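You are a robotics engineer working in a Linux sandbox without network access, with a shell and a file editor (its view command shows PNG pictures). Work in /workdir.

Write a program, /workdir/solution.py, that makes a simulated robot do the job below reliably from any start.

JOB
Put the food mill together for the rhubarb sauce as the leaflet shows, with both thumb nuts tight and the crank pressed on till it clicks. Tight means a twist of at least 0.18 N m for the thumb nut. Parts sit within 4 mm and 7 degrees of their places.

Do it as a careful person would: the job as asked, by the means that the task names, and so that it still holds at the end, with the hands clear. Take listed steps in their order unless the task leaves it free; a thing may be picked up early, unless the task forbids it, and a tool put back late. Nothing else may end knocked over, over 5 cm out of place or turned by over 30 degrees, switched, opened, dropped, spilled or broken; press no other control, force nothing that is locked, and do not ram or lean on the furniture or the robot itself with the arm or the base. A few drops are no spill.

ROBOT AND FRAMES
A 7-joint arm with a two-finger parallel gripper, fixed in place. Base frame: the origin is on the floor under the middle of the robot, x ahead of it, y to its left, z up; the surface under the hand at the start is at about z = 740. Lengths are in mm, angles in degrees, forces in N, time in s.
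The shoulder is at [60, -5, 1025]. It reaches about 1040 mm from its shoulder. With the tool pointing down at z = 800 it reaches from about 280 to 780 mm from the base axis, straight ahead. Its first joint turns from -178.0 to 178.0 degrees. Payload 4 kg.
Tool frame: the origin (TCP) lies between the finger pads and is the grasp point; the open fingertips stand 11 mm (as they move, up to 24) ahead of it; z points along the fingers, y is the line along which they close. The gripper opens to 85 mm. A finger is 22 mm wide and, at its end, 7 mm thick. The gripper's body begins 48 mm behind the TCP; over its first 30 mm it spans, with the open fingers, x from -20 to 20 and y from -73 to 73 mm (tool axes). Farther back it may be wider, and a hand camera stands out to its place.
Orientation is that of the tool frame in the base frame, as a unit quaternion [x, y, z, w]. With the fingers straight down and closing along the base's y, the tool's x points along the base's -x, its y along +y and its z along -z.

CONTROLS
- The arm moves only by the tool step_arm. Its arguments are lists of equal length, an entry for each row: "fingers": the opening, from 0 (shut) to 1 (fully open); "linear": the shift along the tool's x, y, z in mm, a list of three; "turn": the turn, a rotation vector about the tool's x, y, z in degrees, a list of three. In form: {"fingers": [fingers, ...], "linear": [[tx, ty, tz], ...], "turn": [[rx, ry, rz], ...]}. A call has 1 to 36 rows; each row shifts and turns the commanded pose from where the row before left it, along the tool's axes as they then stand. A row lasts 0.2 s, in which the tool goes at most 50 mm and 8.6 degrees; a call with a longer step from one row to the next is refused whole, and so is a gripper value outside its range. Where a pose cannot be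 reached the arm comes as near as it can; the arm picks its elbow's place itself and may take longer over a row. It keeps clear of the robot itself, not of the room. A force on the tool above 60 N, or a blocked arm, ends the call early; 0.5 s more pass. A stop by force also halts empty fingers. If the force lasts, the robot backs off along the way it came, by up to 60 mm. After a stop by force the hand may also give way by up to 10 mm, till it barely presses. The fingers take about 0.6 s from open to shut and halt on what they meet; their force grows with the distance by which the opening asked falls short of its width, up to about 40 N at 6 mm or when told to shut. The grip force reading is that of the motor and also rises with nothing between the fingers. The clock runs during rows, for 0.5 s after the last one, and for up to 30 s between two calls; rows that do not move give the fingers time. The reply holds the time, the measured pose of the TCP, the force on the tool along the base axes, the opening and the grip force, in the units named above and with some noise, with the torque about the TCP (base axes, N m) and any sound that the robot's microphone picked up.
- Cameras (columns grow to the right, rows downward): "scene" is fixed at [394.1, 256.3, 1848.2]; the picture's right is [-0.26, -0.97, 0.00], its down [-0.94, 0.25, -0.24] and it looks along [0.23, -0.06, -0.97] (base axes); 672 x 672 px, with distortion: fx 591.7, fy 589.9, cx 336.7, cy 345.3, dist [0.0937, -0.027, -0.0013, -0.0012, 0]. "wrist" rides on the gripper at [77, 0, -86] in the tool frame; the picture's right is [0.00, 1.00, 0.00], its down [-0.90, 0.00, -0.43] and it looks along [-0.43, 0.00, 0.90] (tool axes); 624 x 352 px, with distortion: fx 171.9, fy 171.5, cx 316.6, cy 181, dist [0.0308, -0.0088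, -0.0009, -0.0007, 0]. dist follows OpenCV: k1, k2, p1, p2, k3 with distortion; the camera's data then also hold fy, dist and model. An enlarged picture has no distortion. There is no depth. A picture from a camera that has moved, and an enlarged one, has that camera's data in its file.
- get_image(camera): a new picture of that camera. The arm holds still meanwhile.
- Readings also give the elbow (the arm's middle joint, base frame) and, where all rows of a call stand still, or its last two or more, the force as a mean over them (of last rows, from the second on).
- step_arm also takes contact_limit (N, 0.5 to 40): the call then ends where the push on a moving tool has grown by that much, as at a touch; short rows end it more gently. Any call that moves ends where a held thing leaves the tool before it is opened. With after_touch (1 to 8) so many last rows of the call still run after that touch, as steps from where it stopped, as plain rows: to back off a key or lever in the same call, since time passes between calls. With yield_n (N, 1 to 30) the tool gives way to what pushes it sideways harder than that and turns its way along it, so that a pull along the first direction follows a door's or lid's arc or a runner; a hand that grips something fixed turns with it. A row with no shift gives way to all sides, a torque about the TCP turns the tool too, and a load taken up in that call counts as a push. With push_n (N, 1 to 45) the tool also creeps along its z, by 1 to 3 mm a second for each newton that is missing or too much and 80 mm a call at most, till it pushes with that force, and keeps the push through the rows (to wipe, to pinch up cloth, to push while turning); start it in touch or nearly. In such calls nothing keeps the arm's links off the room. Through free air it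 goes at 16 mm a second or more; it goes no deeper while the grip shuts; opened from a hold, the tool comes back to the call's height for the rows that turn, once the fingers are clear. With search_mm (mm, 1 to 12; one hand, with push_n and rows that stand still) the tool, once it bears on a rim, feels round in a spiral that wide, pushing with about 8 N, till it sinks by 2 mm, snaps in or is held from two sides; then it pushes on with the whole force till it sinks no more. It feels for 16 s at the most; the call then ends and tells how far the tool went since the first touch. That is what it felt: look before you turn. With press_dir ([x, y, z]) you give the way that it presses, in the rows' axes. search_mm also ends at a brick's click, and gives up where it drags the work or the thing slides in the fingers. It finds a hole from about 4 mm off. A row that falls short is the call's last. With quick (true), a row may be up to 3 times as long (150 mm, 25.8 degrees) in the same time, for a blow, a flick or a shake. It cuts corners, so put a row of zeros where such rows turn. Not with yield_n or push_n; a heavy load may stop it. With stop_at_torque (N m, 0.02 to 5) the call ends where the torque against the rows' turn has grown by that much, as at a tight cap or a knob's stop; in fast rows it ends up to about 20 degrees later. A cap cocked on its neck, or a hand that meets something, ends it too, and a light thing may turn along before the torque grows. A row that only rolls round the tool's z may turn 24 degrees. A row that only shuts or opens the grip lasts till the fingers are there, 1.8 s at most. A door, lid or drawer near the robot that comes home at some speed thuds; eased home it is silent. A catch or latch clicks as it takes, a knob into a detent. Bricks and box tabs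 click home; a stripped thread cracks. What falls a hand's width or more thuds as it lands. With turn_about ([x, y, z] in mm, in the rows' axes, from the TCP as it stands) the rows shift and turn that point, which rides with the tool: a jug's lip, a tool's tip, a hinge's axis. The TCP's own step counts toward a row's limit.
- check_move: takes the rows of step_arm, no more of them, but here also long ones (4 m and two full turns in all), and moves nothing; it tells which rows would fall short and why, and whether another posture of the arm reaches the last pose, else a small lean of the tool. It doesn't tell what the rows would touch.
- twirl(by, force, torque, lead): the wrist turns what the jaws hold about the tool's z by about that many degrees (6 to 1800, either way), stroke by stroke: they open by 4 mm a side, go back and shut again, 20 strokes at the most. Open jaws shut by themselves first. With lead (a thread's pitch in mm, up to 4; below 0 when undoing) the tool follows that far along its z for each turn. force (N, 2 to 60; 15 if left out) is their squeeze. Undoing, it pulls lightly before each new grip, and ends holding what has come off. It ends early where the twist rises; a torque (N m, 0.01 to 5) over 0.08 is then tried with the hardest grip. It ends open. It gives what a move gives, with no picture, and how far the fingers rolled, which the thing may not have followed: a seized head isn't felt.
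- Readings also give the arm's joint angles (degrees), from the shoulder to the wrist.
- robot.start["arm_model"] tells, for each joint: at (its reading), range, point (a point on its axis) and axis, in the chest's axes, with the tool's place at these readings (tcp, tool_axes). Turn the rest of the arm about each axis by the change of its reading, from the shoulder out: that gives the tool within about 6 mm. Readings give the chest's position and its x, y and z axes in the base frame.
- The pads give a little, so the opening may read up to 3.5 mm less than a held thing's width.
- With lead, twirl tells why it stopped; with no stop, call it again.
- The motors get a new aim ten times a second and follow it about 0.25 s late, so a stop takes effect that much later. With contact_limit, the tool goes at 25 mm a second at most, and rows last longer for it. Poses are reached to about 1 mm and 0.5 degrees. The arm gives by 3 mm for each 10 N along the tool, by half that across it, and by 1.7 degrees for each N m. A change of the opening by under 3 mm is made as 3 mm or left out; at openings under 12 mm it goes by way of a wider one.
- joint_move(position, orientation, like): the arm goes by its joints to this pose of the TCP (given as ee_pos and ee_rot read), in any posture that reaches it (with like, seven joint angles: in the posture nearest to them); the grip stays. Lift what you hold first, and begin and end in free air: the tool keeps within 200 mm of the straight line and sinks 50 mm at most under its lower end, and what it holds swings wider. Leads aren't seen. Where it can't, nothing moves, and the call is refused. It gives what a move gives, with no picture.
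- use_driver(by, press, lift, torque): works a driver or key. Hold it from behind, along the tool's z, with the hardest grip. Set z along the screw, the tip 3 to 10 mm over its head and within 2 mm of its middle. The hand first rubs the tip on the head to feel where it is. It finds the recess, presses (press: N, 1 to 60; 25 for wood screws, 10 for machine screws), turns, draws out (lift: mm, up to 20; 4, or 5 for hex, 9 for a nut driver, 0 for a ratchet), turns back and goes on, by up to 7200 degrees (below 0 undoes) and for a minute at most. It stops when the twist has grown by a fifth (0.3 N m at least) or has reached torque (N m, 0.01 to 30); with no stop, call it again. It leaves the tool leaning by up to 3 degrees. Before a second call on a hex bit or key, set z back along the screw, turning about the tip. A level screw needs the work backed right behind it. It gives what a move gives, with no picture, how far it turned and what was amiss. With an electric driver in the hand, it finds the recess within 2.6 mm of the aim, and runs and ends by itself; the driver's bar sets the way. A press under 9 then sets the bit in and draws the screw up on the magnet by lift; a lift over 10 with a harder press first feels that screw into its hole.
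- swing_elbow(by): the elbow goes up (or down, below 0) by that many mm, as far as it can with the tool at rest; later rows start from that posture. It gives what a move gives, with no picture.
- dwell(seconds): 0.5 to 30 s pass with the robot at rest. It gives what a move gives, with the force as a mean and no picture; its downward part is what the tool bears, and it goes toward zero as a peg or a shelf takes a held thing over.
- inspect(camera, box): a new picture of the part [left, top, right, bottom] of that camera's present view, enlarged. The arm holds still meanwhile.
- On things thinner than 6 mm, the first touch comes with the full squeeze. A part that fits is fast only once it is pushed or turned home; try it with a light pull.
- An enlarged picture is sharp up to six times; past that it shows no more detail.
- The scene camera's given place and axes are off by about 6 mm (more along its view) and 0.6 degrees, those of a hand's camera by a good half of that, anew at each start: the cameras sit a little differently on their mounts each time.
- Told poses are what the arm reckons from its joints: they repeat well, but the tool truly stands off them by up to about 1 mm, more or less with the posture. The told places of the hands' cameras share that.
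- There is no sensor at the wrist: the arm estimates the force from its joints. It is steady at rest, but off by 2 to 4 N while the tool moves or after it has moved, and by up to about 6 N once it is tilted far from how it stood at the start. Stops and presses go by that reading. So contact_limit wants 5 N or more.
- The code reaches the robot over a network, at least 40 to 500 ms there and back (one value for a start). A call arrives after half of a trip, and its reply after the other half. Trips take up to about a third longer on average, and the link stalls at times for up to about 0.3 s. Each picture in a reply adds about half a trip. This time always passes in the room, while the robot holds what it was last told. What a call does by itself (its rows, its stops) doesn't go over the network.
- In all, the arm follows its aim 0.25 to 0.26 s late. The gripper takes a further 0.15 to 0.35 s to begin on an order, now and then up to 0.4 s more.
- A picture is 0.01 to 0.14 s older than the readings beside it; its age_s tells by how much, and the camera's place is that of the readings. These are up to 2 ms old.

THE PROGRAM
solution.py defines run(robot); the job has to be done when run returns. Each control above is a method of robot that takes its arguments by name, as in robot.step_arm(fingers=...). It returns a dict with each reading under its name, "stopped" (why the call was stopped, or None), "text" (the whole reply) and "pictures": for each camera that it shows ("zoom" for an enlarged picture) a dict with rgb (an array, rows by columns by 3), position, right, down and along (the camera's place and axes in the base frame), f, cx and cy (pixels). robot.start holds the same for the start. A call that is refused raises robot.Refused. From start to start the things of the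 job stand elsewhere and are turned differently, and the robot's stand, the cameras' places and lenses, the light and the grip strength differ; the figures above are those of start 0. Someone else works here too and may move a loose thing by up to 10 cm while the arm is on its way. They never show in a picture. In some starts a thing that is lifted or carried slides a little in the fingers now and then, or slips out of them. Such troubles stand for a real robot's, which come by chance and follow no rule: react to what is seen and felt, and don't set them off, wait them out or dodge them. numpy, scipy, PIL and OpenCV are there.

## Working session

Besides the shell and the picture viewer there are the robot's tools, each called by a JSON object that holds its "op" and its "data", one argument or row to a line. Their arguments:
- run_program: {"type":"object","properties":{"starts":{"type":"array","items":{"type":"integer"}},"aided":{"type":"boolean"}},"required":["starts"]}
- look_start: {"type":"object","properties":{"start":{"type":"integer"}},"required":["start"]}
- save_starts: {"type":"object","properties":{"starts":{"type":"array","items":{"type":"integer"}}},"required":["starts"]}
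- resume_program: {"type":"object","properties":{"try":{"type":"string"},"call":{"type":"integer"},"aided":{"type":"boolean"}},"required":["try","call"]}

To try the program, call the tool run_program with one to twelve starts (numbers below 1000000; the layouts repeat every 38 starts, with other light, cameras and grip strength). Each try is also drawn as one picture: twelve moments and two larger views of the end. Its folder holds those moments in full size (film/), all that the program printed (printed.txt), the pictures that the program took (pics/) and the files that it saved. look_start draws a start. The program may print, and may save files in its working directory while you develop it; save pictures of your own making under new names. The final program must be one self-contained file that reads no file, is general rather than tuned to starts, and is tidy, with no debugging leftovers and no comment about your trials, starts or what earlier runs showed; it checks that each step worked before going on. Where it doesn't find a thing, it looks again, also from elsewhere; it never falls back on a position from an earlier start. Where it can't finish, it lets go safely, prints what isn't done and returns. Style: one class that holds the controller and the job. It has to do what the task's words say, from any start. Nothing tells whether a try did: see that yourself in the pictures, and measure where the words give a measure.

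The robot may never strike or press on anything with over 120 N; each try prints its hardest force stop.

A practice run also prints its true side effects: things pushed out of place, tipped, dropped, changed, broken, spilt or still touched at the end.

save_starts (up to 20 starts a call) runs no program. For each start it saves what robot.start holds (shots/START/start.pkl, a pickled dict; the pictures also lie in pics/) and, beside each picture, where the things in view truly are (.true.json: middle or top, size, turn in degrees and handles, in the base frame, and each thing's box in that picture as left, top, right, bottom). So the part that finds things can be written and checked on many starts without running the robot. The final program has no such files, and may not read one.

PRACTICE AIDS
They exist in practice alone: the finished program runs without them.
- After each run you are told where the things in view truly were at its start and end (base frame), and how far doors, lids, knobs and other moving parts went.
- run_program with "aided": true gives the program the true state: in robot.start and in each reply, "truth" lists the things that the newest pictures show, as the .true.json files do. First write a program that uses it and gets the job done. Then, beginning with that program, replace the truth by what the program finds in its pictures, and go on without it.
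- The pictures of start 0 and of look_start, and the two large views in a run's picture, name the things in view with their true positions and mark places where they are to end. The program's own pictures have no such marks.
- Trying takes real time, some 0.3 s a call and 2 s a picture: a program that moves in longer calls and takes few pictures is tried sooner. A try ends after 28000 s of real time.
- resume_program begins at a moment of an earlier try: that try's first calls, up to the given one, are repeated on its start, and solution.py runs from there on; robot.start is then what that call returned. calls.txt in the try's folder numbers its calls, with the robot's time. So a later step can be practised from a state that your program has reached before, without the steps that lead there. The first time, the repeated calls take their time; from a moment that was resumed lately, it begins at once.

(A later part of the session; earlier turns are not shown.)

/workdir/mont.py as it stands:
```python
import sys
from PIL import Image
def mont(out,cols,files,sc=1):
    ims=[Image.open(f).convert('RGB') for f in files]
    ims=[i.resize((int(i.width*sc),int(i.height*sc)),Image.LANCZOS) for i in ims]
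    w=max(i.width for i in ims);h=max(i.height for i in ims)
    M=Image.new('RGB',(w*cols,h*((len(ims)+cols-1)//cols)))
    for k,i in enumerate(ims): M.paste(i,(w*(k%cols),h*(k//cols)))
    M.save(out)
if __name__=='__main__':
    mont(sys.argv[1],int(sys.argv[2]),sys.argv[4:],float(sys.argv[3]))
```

View /workdir/pics/a.png

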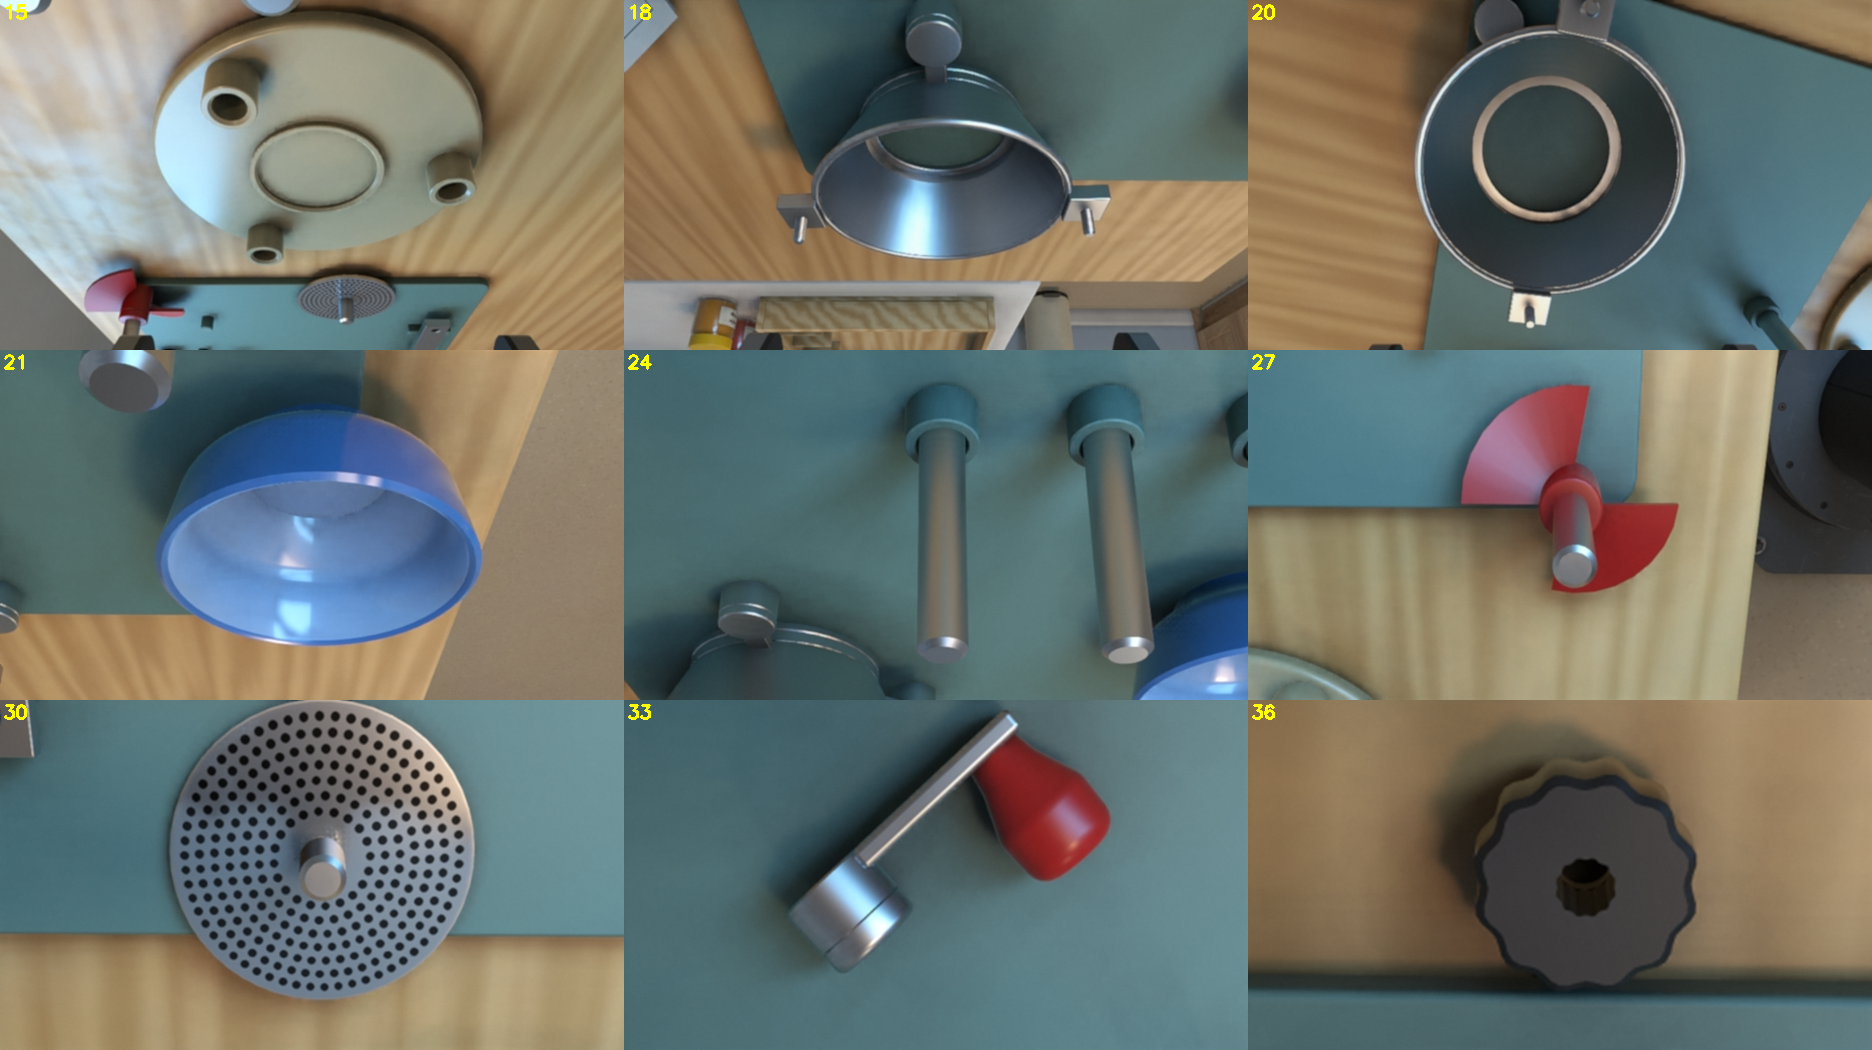

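View /workdir/pics/b.png

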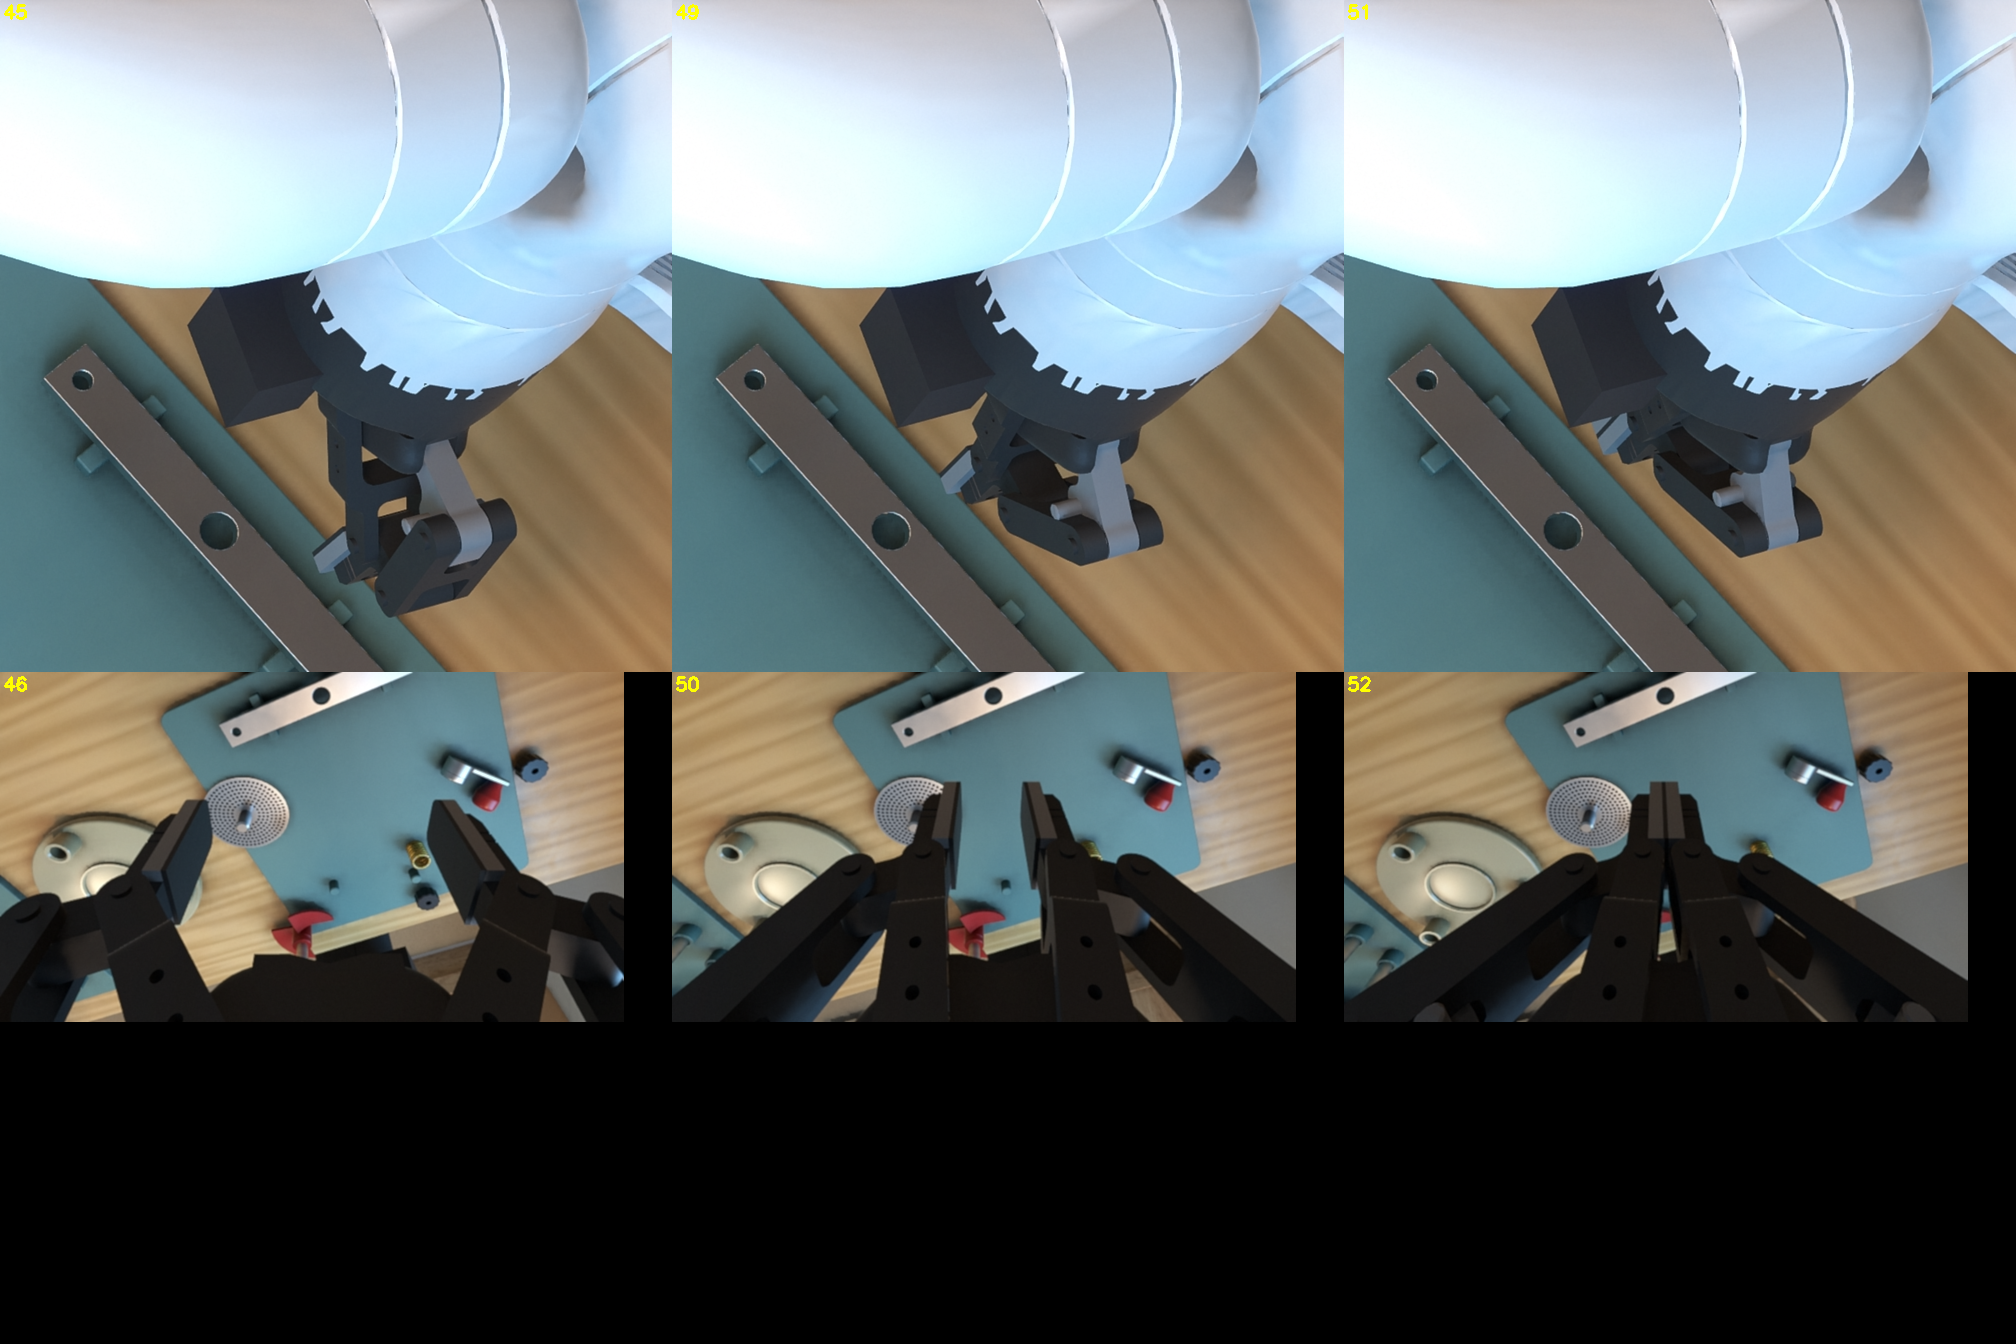

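```bash
mkdir -p /workdir/src /workdir/dev; cd /workdir; cat > src/a_head.py <<'E'
"""Puts the food mill together.  Lengths are in mm, angles in degrees, poses are 4 x 4 matrices."""
import itertools
from types import SimpleNamespace as Record

import cv2
import numpy as np
from scipy.spatial.transform import Rotation

X, Y, Z = np.eye(3)
TABLE, BOARD = 740.0, 748.0


# ---------------------------------------------------------------- poses

def unit(v):
    return v / np.maximum(np.linalg.norm(v, axis=-1, keepdims=True), 1e-12)


def norm(v):
    return float(np.linalg.norm(v))


def pose(at=(0, 0, 0), turn=(0, 0, 0)):
    """The pose with this origin and this rotation vector."""
    T = np.eye(4)
    T[:3, :3] = cv2.Rodrigues(np.radians(np.asarray(turn, float)))[0]
    T[:3, 3] = at
    return T


def spin(angle, axis=Z):
    return pose(turn=angle * axis)


def frame(at, y, z):
    """The pose with this z axis whose y axis is nearest to y."""
    z = unit(np.asarray(z, float))
    x = unit(np.cross(y, z))
    T = pose(at)
    T[:3, :3] = np.c_[x, np.cross(z, x), z]
    return T


def inv(T):
    out = np.eye(4)
    out[:3, :3] = T[:3, :3].T
    out[:3, 3] = -T[:3, 3] @ T[:3, :3]
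    return out


def apply(T, points):
    return np.asarray(points, float) @ T[:3, :3].T + T[:3, 3]


def shifted(T, by):
    out = T.copy()
    out[:3, 3] += by
    return out


def rotvec(T):
    return Rotation.from_matrix(T[:3, :3]).as_rotvec(degrees=True)


def angle_between(a, b):
    return float(np.degrees(np.arccos(np.clip(unit(a) @ unit(b), -1, 1))))


def tilt_of(T):
    return angle_between(T[:3, 2], Z)


def bearing(v):
    return float(np.degrees(np.arctan2(v[1], v[0])))


def heading(angle):
    a = np.radians(angle)
    return np.stack([np.cos(a), np.sin(a), 0 * a], -1)


def wrap(angle, period=360):
    return (angle + period / 2) % period - period / 2


def with_axis(T, axis):
    """T turned about its origin by the least angle that lays its z along axis."""
    out = pose(turn=unit(np.cross(T[:3, 2], axis)) * angle_between(T[:3, 2], axis)) @ T
    out[:3, 3] = T[:3, 3]
    return out


def between(A, B, s):
    T = A @ pose(turn=s * rotvec(inv(A) @ B))
    T[:3, 3] = A[:3, 3] + s * (B[:3, 3] - A[:3, 3])
    return T


# ---------------------------------------------------------------- the arm

SHOULDER = np.array([60.0, 0.0, 1025.0])
UPPER_ARM, FOREARM, HAND_LENGTH = 420.8, 314.4, 309.5
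FULL_REACH = 729.0


def tool_at(q):
    """The tool's pose at these joint angles, for an arm without sideways offsets."""
    return (pose(SHOULDER, q[0] * Z) @ spin(q[1], Y) @ pose(UPPER_ARM * Z, -q[2] * Z) @ spin(q[3], Y)
            @ pose(FOREARM * Z, -q[4] * Z) @ spin(q[5], Y) @ pose(HAND_LENGTH * Z, (180 - q[6]) * Z))


def wrist_of(T):
    return T[:3, 3] - HAND_LENGTH * T[:3, 2]


def posture(T):
    """Joint angles with the elbow up that reach T well inside the joints' ranges, or None."""
    span = wrist_of(T) - SHOULDER
    d = norm(span)
    if not 275 < d < FULL_REACH or norm(span[:2]) < 190:
        return None
    u = span / d
    side = unit(np.cross(Z, u))
    along = (UPPER_ARM ** 2 - FOREARM ** 2 + d * d) / (2 * d)
    for swivel in np.radians([0, 22, -22]):
        out = np.cos(swivel) * np.cross(u, side) + np.sin(swivel) * side
        upper = along * u + np.sqrt(UPPER_ARM ** 2 - along ** 2) * out
        sign = 1 if upper[:2] @ u[:2] > 0 else -1
        q1, q2 = bearing(sign * upper), sign * angle_between(upper, Z)
        A = spin(q1) @ spin(q2, Y)
        fore = (span - upper) @ A[:3, :3]
        q3, q4 = -bearing(fore), angle_between(fore, Z)
        A = inv(A @ spin(-q3) @ spin(q4, Y)) @ T
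        q5, q6 = -bearing(A[:3, 2]), tilt_of(A)
        q7 = wrap(180 - bearing((inv(spin(-q5) @ spin(q6, Y)) @ A)[:3, 0]))
        if abs(q5) < 140 and 16 < q6 < 112 and abs(q7) < 165:
            return np.array([q1, q2, q3, q4, q5, q6, q7])
    return None
E
cat > dev/collect.py <<'E'
import pickle,time
def proj(c,d):
    x,y=d[0]/d[2],d[1]/d[2]
    k1,k2,p1,p2,k3=c['dist']; r=x*x+y*y; g=1+k1*r+k2*r*r
    return np.array([c['cx']+c['f']*(x*g+2*p1*x*y+p2*(r+2*x*x)), c['cy']+c['fy']*(y*g+p1*(r+2*y*y)+2*p2*x*y)])
def camT(c):
    T=pose(c['position']); T[:3,:3]=np.c_[c['right'],c['down'],c['along']]; return T
class A:
    def __init__(s,robot):
        s.r=robot; s.last=robot.start; s.g=1; s.log=[]
        s.c=robot.start['pictures']; s.M=inv(s.T)@camT(s.c['wrist'])
    @property
    def T(s): return pose(s.last['ee_pos'],Rotation.from_quat(s.last['ee_rot']).as_rotvec(degrees=True))
    def err(s,T): return (s.T[:3,3]-T[:3,3]).round(1),rotvec(inv(T)@s.T).round(2)
    def go(s,T):
        q=posture(T)
        if q is None: print('no posture'); return False
        c=s.last['clock']
        try: s.last=s.r.joint_move(position=T[:3,3].tolist(),orientation=Rotation.from_matrix(T[:3,:3]).as_quat().tolist(),like=q.tolist())
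        except s.r.Refused as e: print('REF',e); return False
        print('go',round(s.last['clock']-c,1),*s.err(T),(np.array(s.last['joint angles'])-q).round(),s.last['stopped']); return True
    def rel(s,l,t=(0,0,0),**k):
        s.last=s.r.step_arm(fingers=[s.g],linear=[list(map(float,l))],turn=[list(map(float,t))],**k)
    def grip(s,g):
        s.g=g; s.rel([0,0,0])
    def zoom(s,cam,P,rad,tag):
        c=s.c[cam]; d=apply(inv(camT(c) if cam=='scene' else s.T@s.M),P)
        u=proj(c,d); h=rad*c['f']/d[2]; H,W=c['rgb'].shape[:2]
        try: r=s.r.inspect(camera=cam,box=np.clip([u[0]-h,u[1]-h,u[0]+h,u[1]+h],0,[W,H,W,H]).astype(int).tolist())
        except s.r.Refused as e: print(e); return
        s.log.append(dict(tag=tag,cam=cam,pic=r['pictures']['zoom'],T=s.T,w=s.last['width']))
    def view(s,P,yaw,tilt,d,rad,tag):
        T=pose(P,yaw*Z)@spin(180,X)@spin(tilt,Y)@pose(-np.array([77,0,-86])-d*np.array([-.26,0,.966]))
        if posture(T) is None: print('skip',tag,yaw,tilt); return
        if tilt<-20: s.go(shifted(T,120*Z))
        if s.go(T):
            s.last=s.r.dwell(seconds=.5); s.zoom('wrist',P,rad,tag)
        if tilt<-20: s.go(shifted(T,120*Z))
def run(robot):
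    a=A(robot); T={t['name']:np.array(t['centre']) for t in robot.start['truth']}
    try:
        G=pose([300,-330,1100],-60*Z)@spin(180,X); a.go(G); print(a.last['text'])
        for i in range(3): a.last=robot.dwell(seconds=.5); print('dwell',*a.err(G))
        for i in range(3): a.rel([0,0,0]); print('zero',*a.err(G))
        for k in range(3):
            G=G@pose([10,5,20],[0,2,5])
            for i in range(4):
                D=inv(a.T)@G; a.rel(D[:3,3],rotvec(D)); print('corr',*a.err(G))
        for n in T: a.zoom('scene',T[n],200 if n[-3:]=='ard' else 100 if n[-3:] in('and','pan','dge') else 60,n)
        a.zoom('scene',[490,360,750],200,'pan board')
        for n,r,d in (('mill stand',92,260),('mill pan',85,280),('sauce bowl',58,280),('mill leg',50,260),('mill paddle',55,230),('sieve disc',45,230),('mill crank',36,200),('thumb nut',28,200),('mill spring',28,200),('mill bridge',80,230)):
            for yaw,tilt in ((-120,0),(-30,0),(60,0),(150,0),(90,-45),(-90,-45),(150,-45),(-140,-50)):
                a.view(T[n],yaw,tilt,d+(60 if tilt<0 else 0),r,n)
        for sp,gs in ((0,(1,.5,.15)),(90,(.5,))):
            c=a.c['scene']; P=np.array([520,200,1050.]); v=unit(P-c['position']); z=unit(np.cross(np.cross(v,[1,0,0]),v))
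            G=frame(P,np.cross(z,-v),z)@spin(sp)
            a.go(shifted(a.T,80*Z))
            s=robot.joint_move(position=P.tolist(),orientation=Rotation.from_matrix(G[:3,:3]).as_quat().tolist()); a.last=s
            for g in gs:
                a.grip(g); a.zoom('scene',apply(a.T,[0,0,-70]),115,'hand')
    finally:
        pickle.dump(a.log,open('log.pkl','wb'))
E
cat src/a_head.py dev/collect.py > solution.py; python3 - <<'E'
exec(open('/workdir/src/a_head.py').read())
T=tool_at([-2.6, 13.0, 23.6, 87.6, -5.2, 80.4, -153.6]);print(T.round(2));q=posture(T);print(q,tool_at(q).round(2))
E
```

```text
[[-1.00000e+00  0.00000e+00  0.00000e+00  4.32360e+02]
 [ 0.00000e+00  1.00000e+00 -0.00000e+00 -1.43190e+02]
 [-0.00000e+00 -0.00000e+00 -1.00000e+00  1.07359e+03]
 [ 0.00000e+00  0.00000e+00  0.00000e+00  1.00000e+00]]
[-2.09977912e+01  1.21557414e+01  2.43849183e-15  8.76000000e+01
  4.81628972e-02  8.01545699e+01 -1.59130585e+02] [[-1.00000e+00  0.00000e+00  0.00000e+00  4.32360e+02]
 [ 0.00000e+00  1.00000e+00 -0.00000e+00 -1.43190e+02]
 [-0.00000e+00 -0.00000e+00 -1.00000e+00  1.07359e+03]
 [ 0.00000e+00  0.00000e+00  0.00000e+00  1.00000e+00]]
```

{"op": "run_program", "data": {
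  "starts": [18],
  "aided": true
}}

```text
start 18: the program crashed; ended at 717 s after 269 calls; force stops 2, the hardest at 92 N; side effects: none; picture: runs/005_start18/film.png
truly, at the start (base frame, mm): mill stand middle [512.0, 110.0, 755.0], turned -88.0 degrees; mill leg middle [400.0, 259.0, 790.0], turned 90.0 degrees; mill leg middle [450.0, 259.0, 790.0], turned 90.0 degrees; mill leg middle [500.0, 259.0, 790.0], turned 90.0 degrees; sauce bowl middle [368.0, 380.0, 771.0], turned -107.0 degrees; mill pan middle [578.0, 431.0, 784.0], turned -176.0 degrees; sieve disc middle [538.0, -58.0, 759.0], turned 5.0 degrees; mill paddle middle [370.0, -42.0, 793.0], turned -100.0 degrees; mill spring middle [428.0, -196.0, 759.0], turned -80.0 degrees; mill bridge middle [620.0, -170.0, 759.0], turned -90.0 degrees; thumb nut middle [359.0, -188.0, 756.0], turned -49.0 degrees; thumb nut middle [475.0, -320.0, 748.0], turned 76.0 degrees; mill crank middle [488.0, -262.0, 760.0], turned -137.0 degrees; mill parts board middle [500.0, -170.0, 750.0], turned -90.0 degrees
truly, at the end (base frame, mm): mill stand middle [512.0, 110.0, 755.0], turned -88.0 degrees; mill leg middle [400.0, 259.0, 790.0], turned 90.0 degrees; mill leg middle [450.0, 259.0, 790.0], turned 90.0 degrees; mill leg middle [500.0, 259.0, 790.0], turned 90.0 degrees; sauce bowl middle [368.0, 380.0, 771.0], turned -107.0 degrees; mill pan middle [578.0, 431.0, 784.0], turned -176.0 degrees; sieve disc middle [538.0, -58.0, 759.0], turned 5.0 degrees; mill paddle middle [370.0, -42.0, 793.0], turned -100.0 degrees; mill spring middle [428.0, -196.0, 759.0], turned -80.0 degrees; mill bridge middle [620.0, -170.0, 759.0], turned -90.0 degrees; thumb nut middle [359.0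, -188.0, 756.0], turned -49.0 degrees; thumb nut middle [475.0, -320.0, 748.0], turned 76.0 degrees; mill crank middle [488.0, -262.0, 760.0], turned -137.0 degrees; mill parts board middle [500.0, -170.0, 750.0], turned -90.0 degrees
 1. -1.  2.  1. -0.  1.  1.] None
go 12.5 [ 0.5  0.4 -0.2] [-0.11  0.03 -0.04] [-2.  0. -2. -0.  1.  0. -0.] None
go 2.0 [ 0.   0.1 -0.1] [ 0.12 -0.08  0.3 ] [-0.  0. -0. -0.  0.  0. -0.] None
go 2.8 [ 0.  -0.3  0.8] [-0.09  0.1  -0.22] [-2. -0. -2.  0.  1.  0. -0.] None
no posture
go 4.6 [ 1.  40.3  2. ] [ -9.69   3.82 -10.86] [ 7. -3.  0.  5.  6. -2.  7.] the arm was blocked; the commanded pose is now the measured one
no posture
skip mill spring 150 -45
go 2.4 [  92.6   10.3 -103.8] [-44.4    7.39 -44.2 ] [ 29.  26.   0. -39.  24.  17.  18.] the arm was blocked; the commanded pose is now the measured one
go 1.7 [89.7 14.8 15.2] [-42.16   6.48 -42.47] [ 28.  12.   0. -42.  26.  29.   4.] the arm was blocked; the commanded pose is now the measured one
go 2.2 [ 84.8  18.5 -95.6] [-39.27   5.69 -39.72] [ 27.  23.   1. -33.  20.  14.  17.] the arm was blocked (forearm on something outside); the commanded pose is now the measured one
go 5.2 [ 0.1  0.  -0.3] [ 0.06 -0.1  -0.  ] [ 0.  0.  1. -0. -1.  0.  1.] None
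go 6.5 [-0.3 -0.7  0.2] [0.   0.   0.02] [-0. -0.  0. -0. -0.  0.  0.] None
go 6.5 [-0.2 -0.4 -0.3] [-0.14 -0.21  0.25] [-1.  0. -1.  0.  1. -0. -1.] None
go 5.7 [-0.4  0.  -0.1] [ 0.03  0.11 -0.09] [ 1.  1.  1. -1. -1.  0.  1.] None
go 6.3 [-0.2  0.1 -0.1] [ 0.26  0.03 -0.02] [ 0.  0.  0. -0. -0.  0.  0.] None
go 1.9 [-0.4 -0.  -0.8] [-0.03 -0.41 -0.07] [ 1.  0.  1.  0. -0. -0.  0.] None
go 2.6 [ 0.2 -0.2  0.1] [-0.21 -0.08 -0.09] [ 0. -0.  1.  0. -0. -0.  0.] None
skip mill bridge -90 -45
skip mill bridge 150 -45
go 7.4 [-0.2 -0.2 -0.1] [-0.03  0.09  0.15] [ 1.  0.  1. -0. -0.  1.  0.] None
go 1.9 [-0.4 -0.1 -0.4] [-0.   -0.2  -0.31] [-0.  0.  0.  0. -0.  0.  1.] None
go 2.6 [0.3 0.  0.6] [ 0.08 -0.03 -0.31] [ 1. -0.  2.  0. -1.  1.  1.] None
go 1.7 [0.1 0.2 0.2] [-0.13  0.06  0.06] [ 1.  0.  1. -0. -0.  0.  0.] None
Traceback (most recent call last):
  File "solution.py", line 196, in run
    s=robot.joint_move(position=P.tolist(),orientation=Rotation.from_matrix(G[:3,:3]).as_quat().tolist()); a.last=s
Refused: it found no way there; nothing moved
```

```bash
cd /workdir; d=runs/005_start18; grep -E "^(dwell|zero|corr|REF)" $d/printed.txt; grep -v None $d/printed.txt | grep ^go | cut -c1-220|head -5; cat > dev/lib.py <<'E'
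import glob,pickle,json,sys,time
for _f in sorted(glob.glob('/workdir/src/*.py')): exec(compile(open(_f).read(),_f,'exec'))
np.set_printoptions(suppress=True,precision=2,linewidth=200)
def tile(ims,cols,out,labels=None):
    h=max(i.shape[0] for i in ims);w=max(i.shape[1] for i in ims)
    o=np.zeros((h*((len(ims)+cols-1)//cols),w*cols,3),np.uint8)
    for k,i in enumerate(ims):
        i=np.ascontiguousarray(i[:,:,::-1])
        if labels: cv2.putText(i,str(labels[k]),(3,15),0,.5,(0,0,0),3);cv2.putText(i,str(labels[k]),(3,15),0,.5,(0,255,255),1)
        o[h*(k//cols):h*(k//cols)+i.shape[0],w*(k%cols):w*(k%cols)+i.shape[1]]=i
    cv2.imwrite(out,o)
E
python3 - <<'E'
exec(open('/workdir/dev/lib.py').read())
ims=[]
for s in range(20):
    p=pickle.load(open(f'shots/{s}/start.pkl','rb'));c=p['pictures']['scene']
    t=json.load(open(f'shots/{s}/pics/000_scene.true.json'))['things']
    x,y=np.meshgrid(np.arange(1300,100,-4),np.arange(1000,-800,-4),indexing='ij')
    P=(np.stack([x,y,0*x+740],-1)-c['position'])@np.c_[c['right'],c['down'],c['along']]
    uv=cv2.projectPoints(P.reshape(-1,3),np.zeros(3),np.zeros(3),np.array([[c['f'],0,c['cx']],[0,c['fy'],c['cy']],[0,0,1]]),np.array(c['dist']))[0].reshape(*x.shape,2).astype('f4')
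    im=cv2.remap(c['rgb'],uv,None,1)
    for yy in (-600,-500,-400,700,800): im[::3,(1000-yy)//4]=(255,0,0)
    for xx in (300,400,800): im[(1300-xx)//4,::3]=(255,0,0)
    ims.append(im)
tile(ims,4,'pics/a.png',list(range(20)))
E
```

```text
dwell [0.2 0.1 0.2] [0.06 0.1  0.16]
dwell [0.2 0.1 0.2] [0.06 0.1  0.16]
dwell [0.2 0.1 0.2] [0.06 0.1  0.16]
zero [0.2 0.1 0.2] [0.06 0.1  0.16]
zero [0.2 0.1 0.2] [0.06 0.1  0.16]
zero [0.2 0.1 0.2] [0.06 0.1  0.16]
corr [-0.2  0.1  0. ] [-0.02 -0.41 -0.16]
corr [-0.2  0.3 -0.2] [-0.2   0.38  0.25]
corr [ 0.5 -0.6  0.2] [ 0.25  0.23 -0.32]
corr [-0.2  0.1  0.2] [ 0.03 -0.31  0.25]
corr [-0.5  0.4  0.1] [-0.   -0.3  -0.14]
corr [ 0.6  0.2 -0.1] [-0.21  0.41 -0.15]
corr [-0.2 -0.6 -0.6] [ 0.26  0.08 -0.13]
corr [-0.1  0.9  0.3] [-0.09 -0.39  0.36]
corr [-0.4 -0.8  0.1] [ 0.   -0.03 -0.15]
corr [ 0.7  0.3 -0.5] [ 0.07  0.07 -0.15]
corr [-0.2 -0.3  0.1] [-0.02 -0.02  0.33]
corr [-0.3 -0.2  0.1] [ 0.01 -0.03 -0.31]
go 1.9 [  0.9 -17.   42.4] [ 4.04 14.73 -2.19] [  9. -12.   6.   2.   5.  -7.  -8.] the force on the tool passed its limit at 78 N (the readings are from after the stop); the commanded pose is now the measured one
go 1.5 [  4.5  -4.8 118.9] [ 2.52  9.13 -0.18] [  5. -15.   4.  -2.   4.   5. -12.] the force on the tool passed its limit at 92 N (the readings are from after the stop); the commanded pose is now the measured one
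go 4.6 [ 1.  40.3  2. ] [ -9.69   3.82 -10.86] [ 7. -3.  0.  5.  6. -2.  7.] the arm was blocked; the commanded pose is now the measured one
go 2.4 [  92.6   10.3 -103.8] [-44.4    7.39 -44.2 ] [ 29.  26.   0. -39.  24.  17.  18.] the arm was blocked; the commanded pose is now the measured one
go 1.7 [89.7 14.8 15.2] [-42.16   6.48 -42.47] [ 28.  12.   0. -42.  26.  29.   4.] the arm was blocked; the commanded pose is now the measured one
```

View /workdir/pics/a.png

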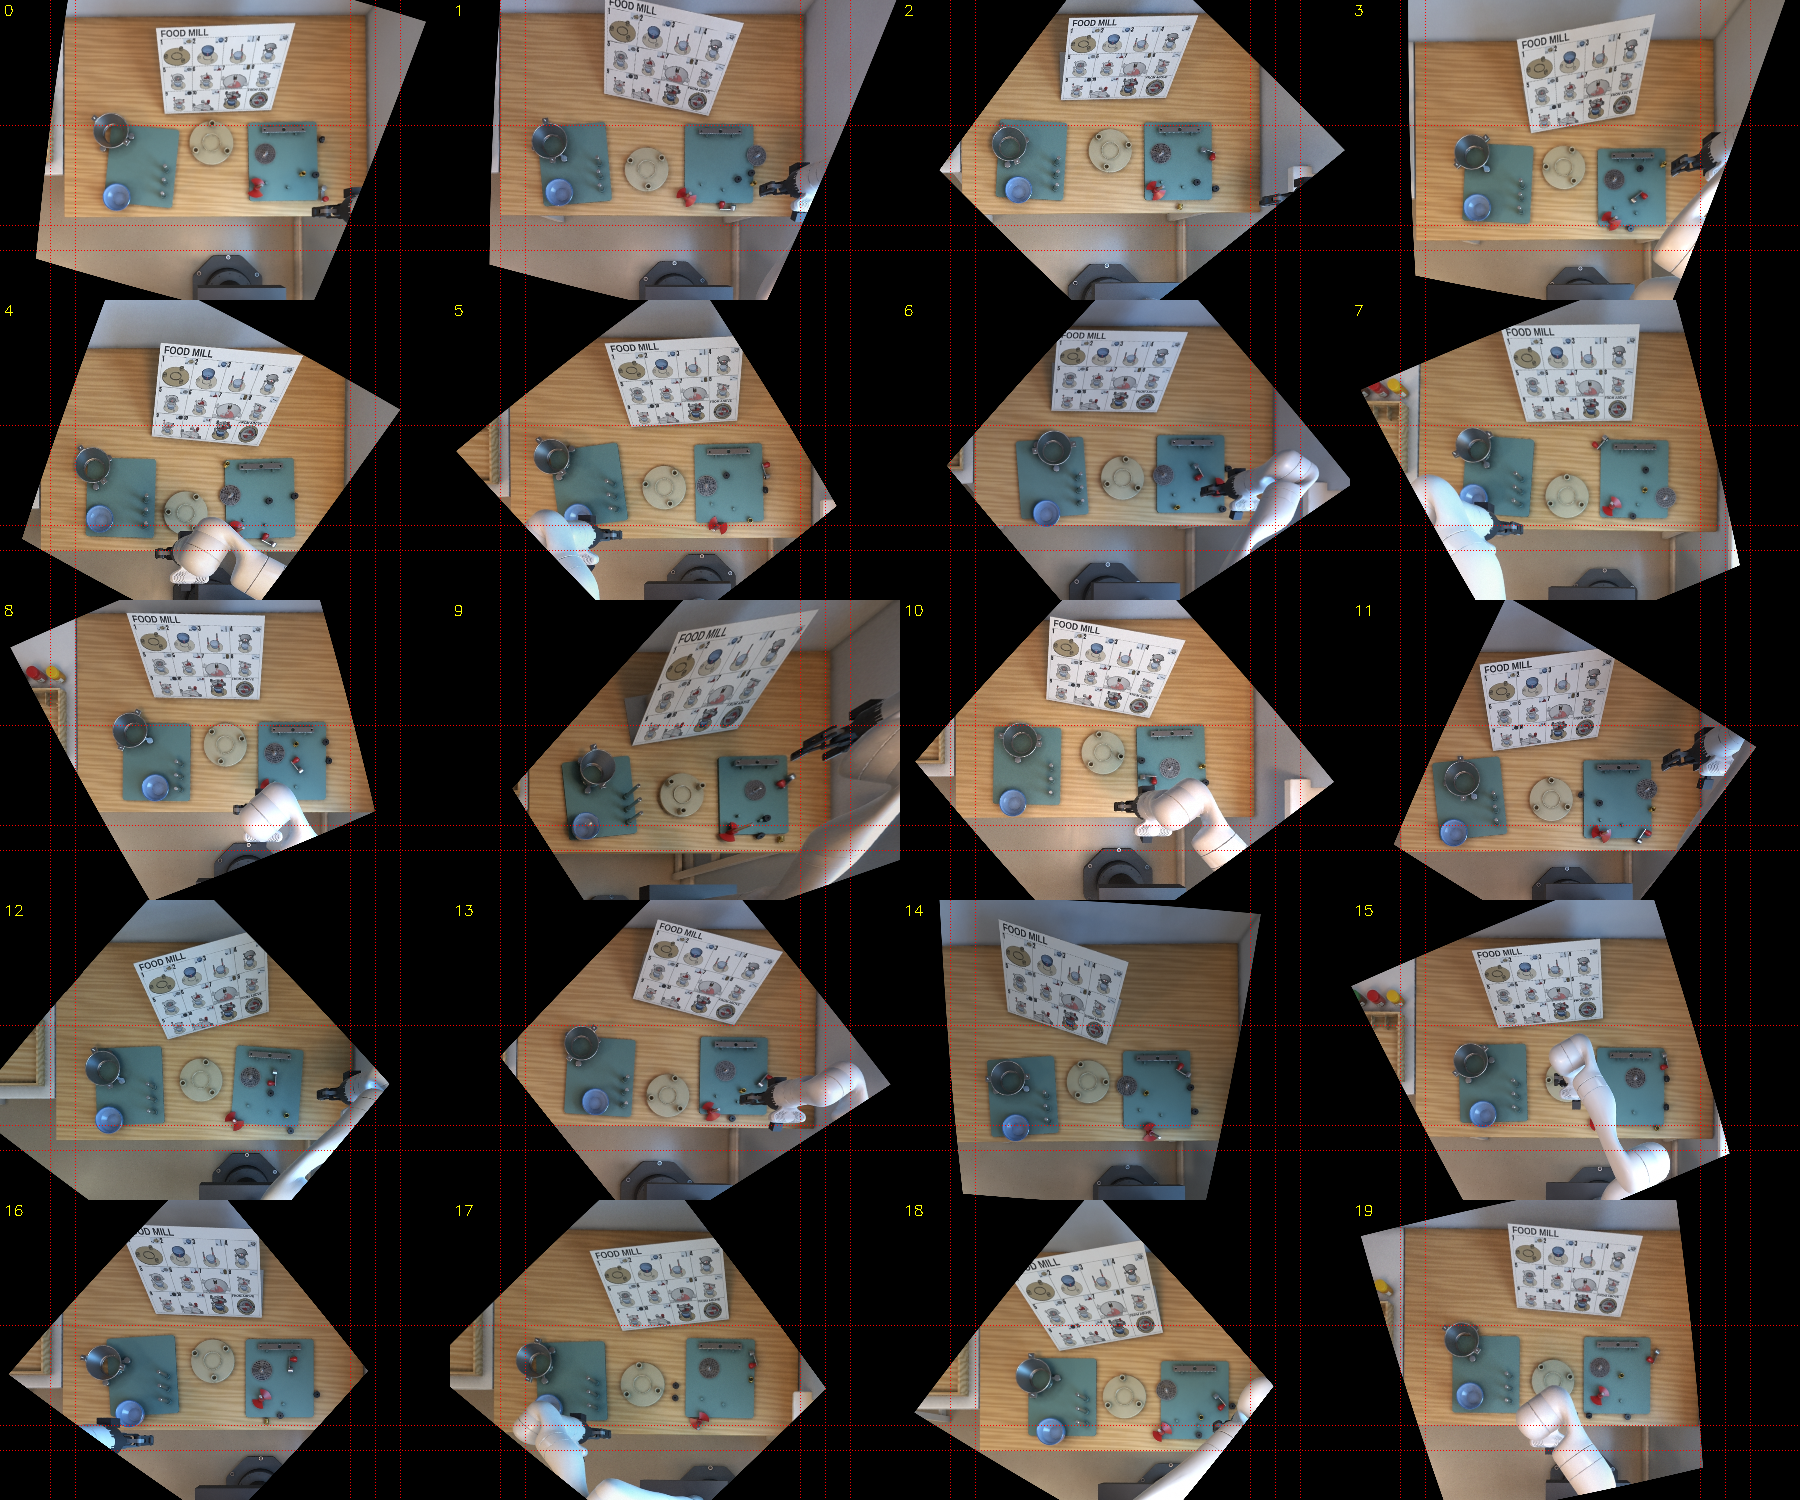

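```bash
cd /workdir; python3 - <<'E'
exec(open('/workdir/dev/lib.py').read())
L=pickle.load(open('runs/005_start18/log.pkl','rb'))
print(' '.join(f"{i}:{l['tag'][-4:]}{l['cam'][0]}{180-tilt_of(l['T']):.0f}" for i,l in enumerate(L)))
ids=[i for i,l in enumerate(L) if l['cam']=='wrist' and tilt_of(l['T'])<160 and l['tag'][-3:] not in ('and','leg')]
print(ids)
tile([L[i]['pic']['rgb'][::-1,::-1][:,87:537] for i in ids[:20]],4,'pics/a.png',ids)
E
```

```text
0:tands6 1: legs6 2:bowls6 3: pans6 4:discs6 5:ddles6 6:rings6 7:idges6 8: nuts6 9:ranks6 10:oards6 11:oards6 12:tandw0 13:tandw0 14:tandw0 15:tandw0 16:tandw45 17:tandw45 18:tandw45 19: panw0 20: panw0 21: panw0 22: panw0 23: panw45 24: panw45 25:bowlw0 26:bowlw0 27:bowlw0 28:bowlw0 29:bowlw45 30:bowlw45 31: legw0 32: legw0 33: legw0 34: legw0 35: legw45 36: legw45 37:ddlew0 38:ddlew0 39:ddlew0 40:ddlew0 41:ddlew45 42:ddlew45 43:ddlew50 44:discw0 45:discw0 46:discw0 47:discw0 48:discw45 49:discw45 50:discw50 51:rankw0 52:rankw0 53:rankw0 54:rankw0 55:rankw45 56:rankw39 57: nutw0 58: nutw0 59: nutw0 60: nutw0 61: nutw45 62: nutw43 63:ringw0 64:ringw0 65:ringw0 66:ringw0 67:ringw45 68:ringw41 69:ringw42 70:idgew0 71:idgew0 72:idgew0 73:idgew0 74:idgew45 75:idgew50
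[23, 24, 29, 30, 41, 42, 43, 48, 49, 50, 55, 56, 61, 62, 67, 68, 69, 74, 75]
```

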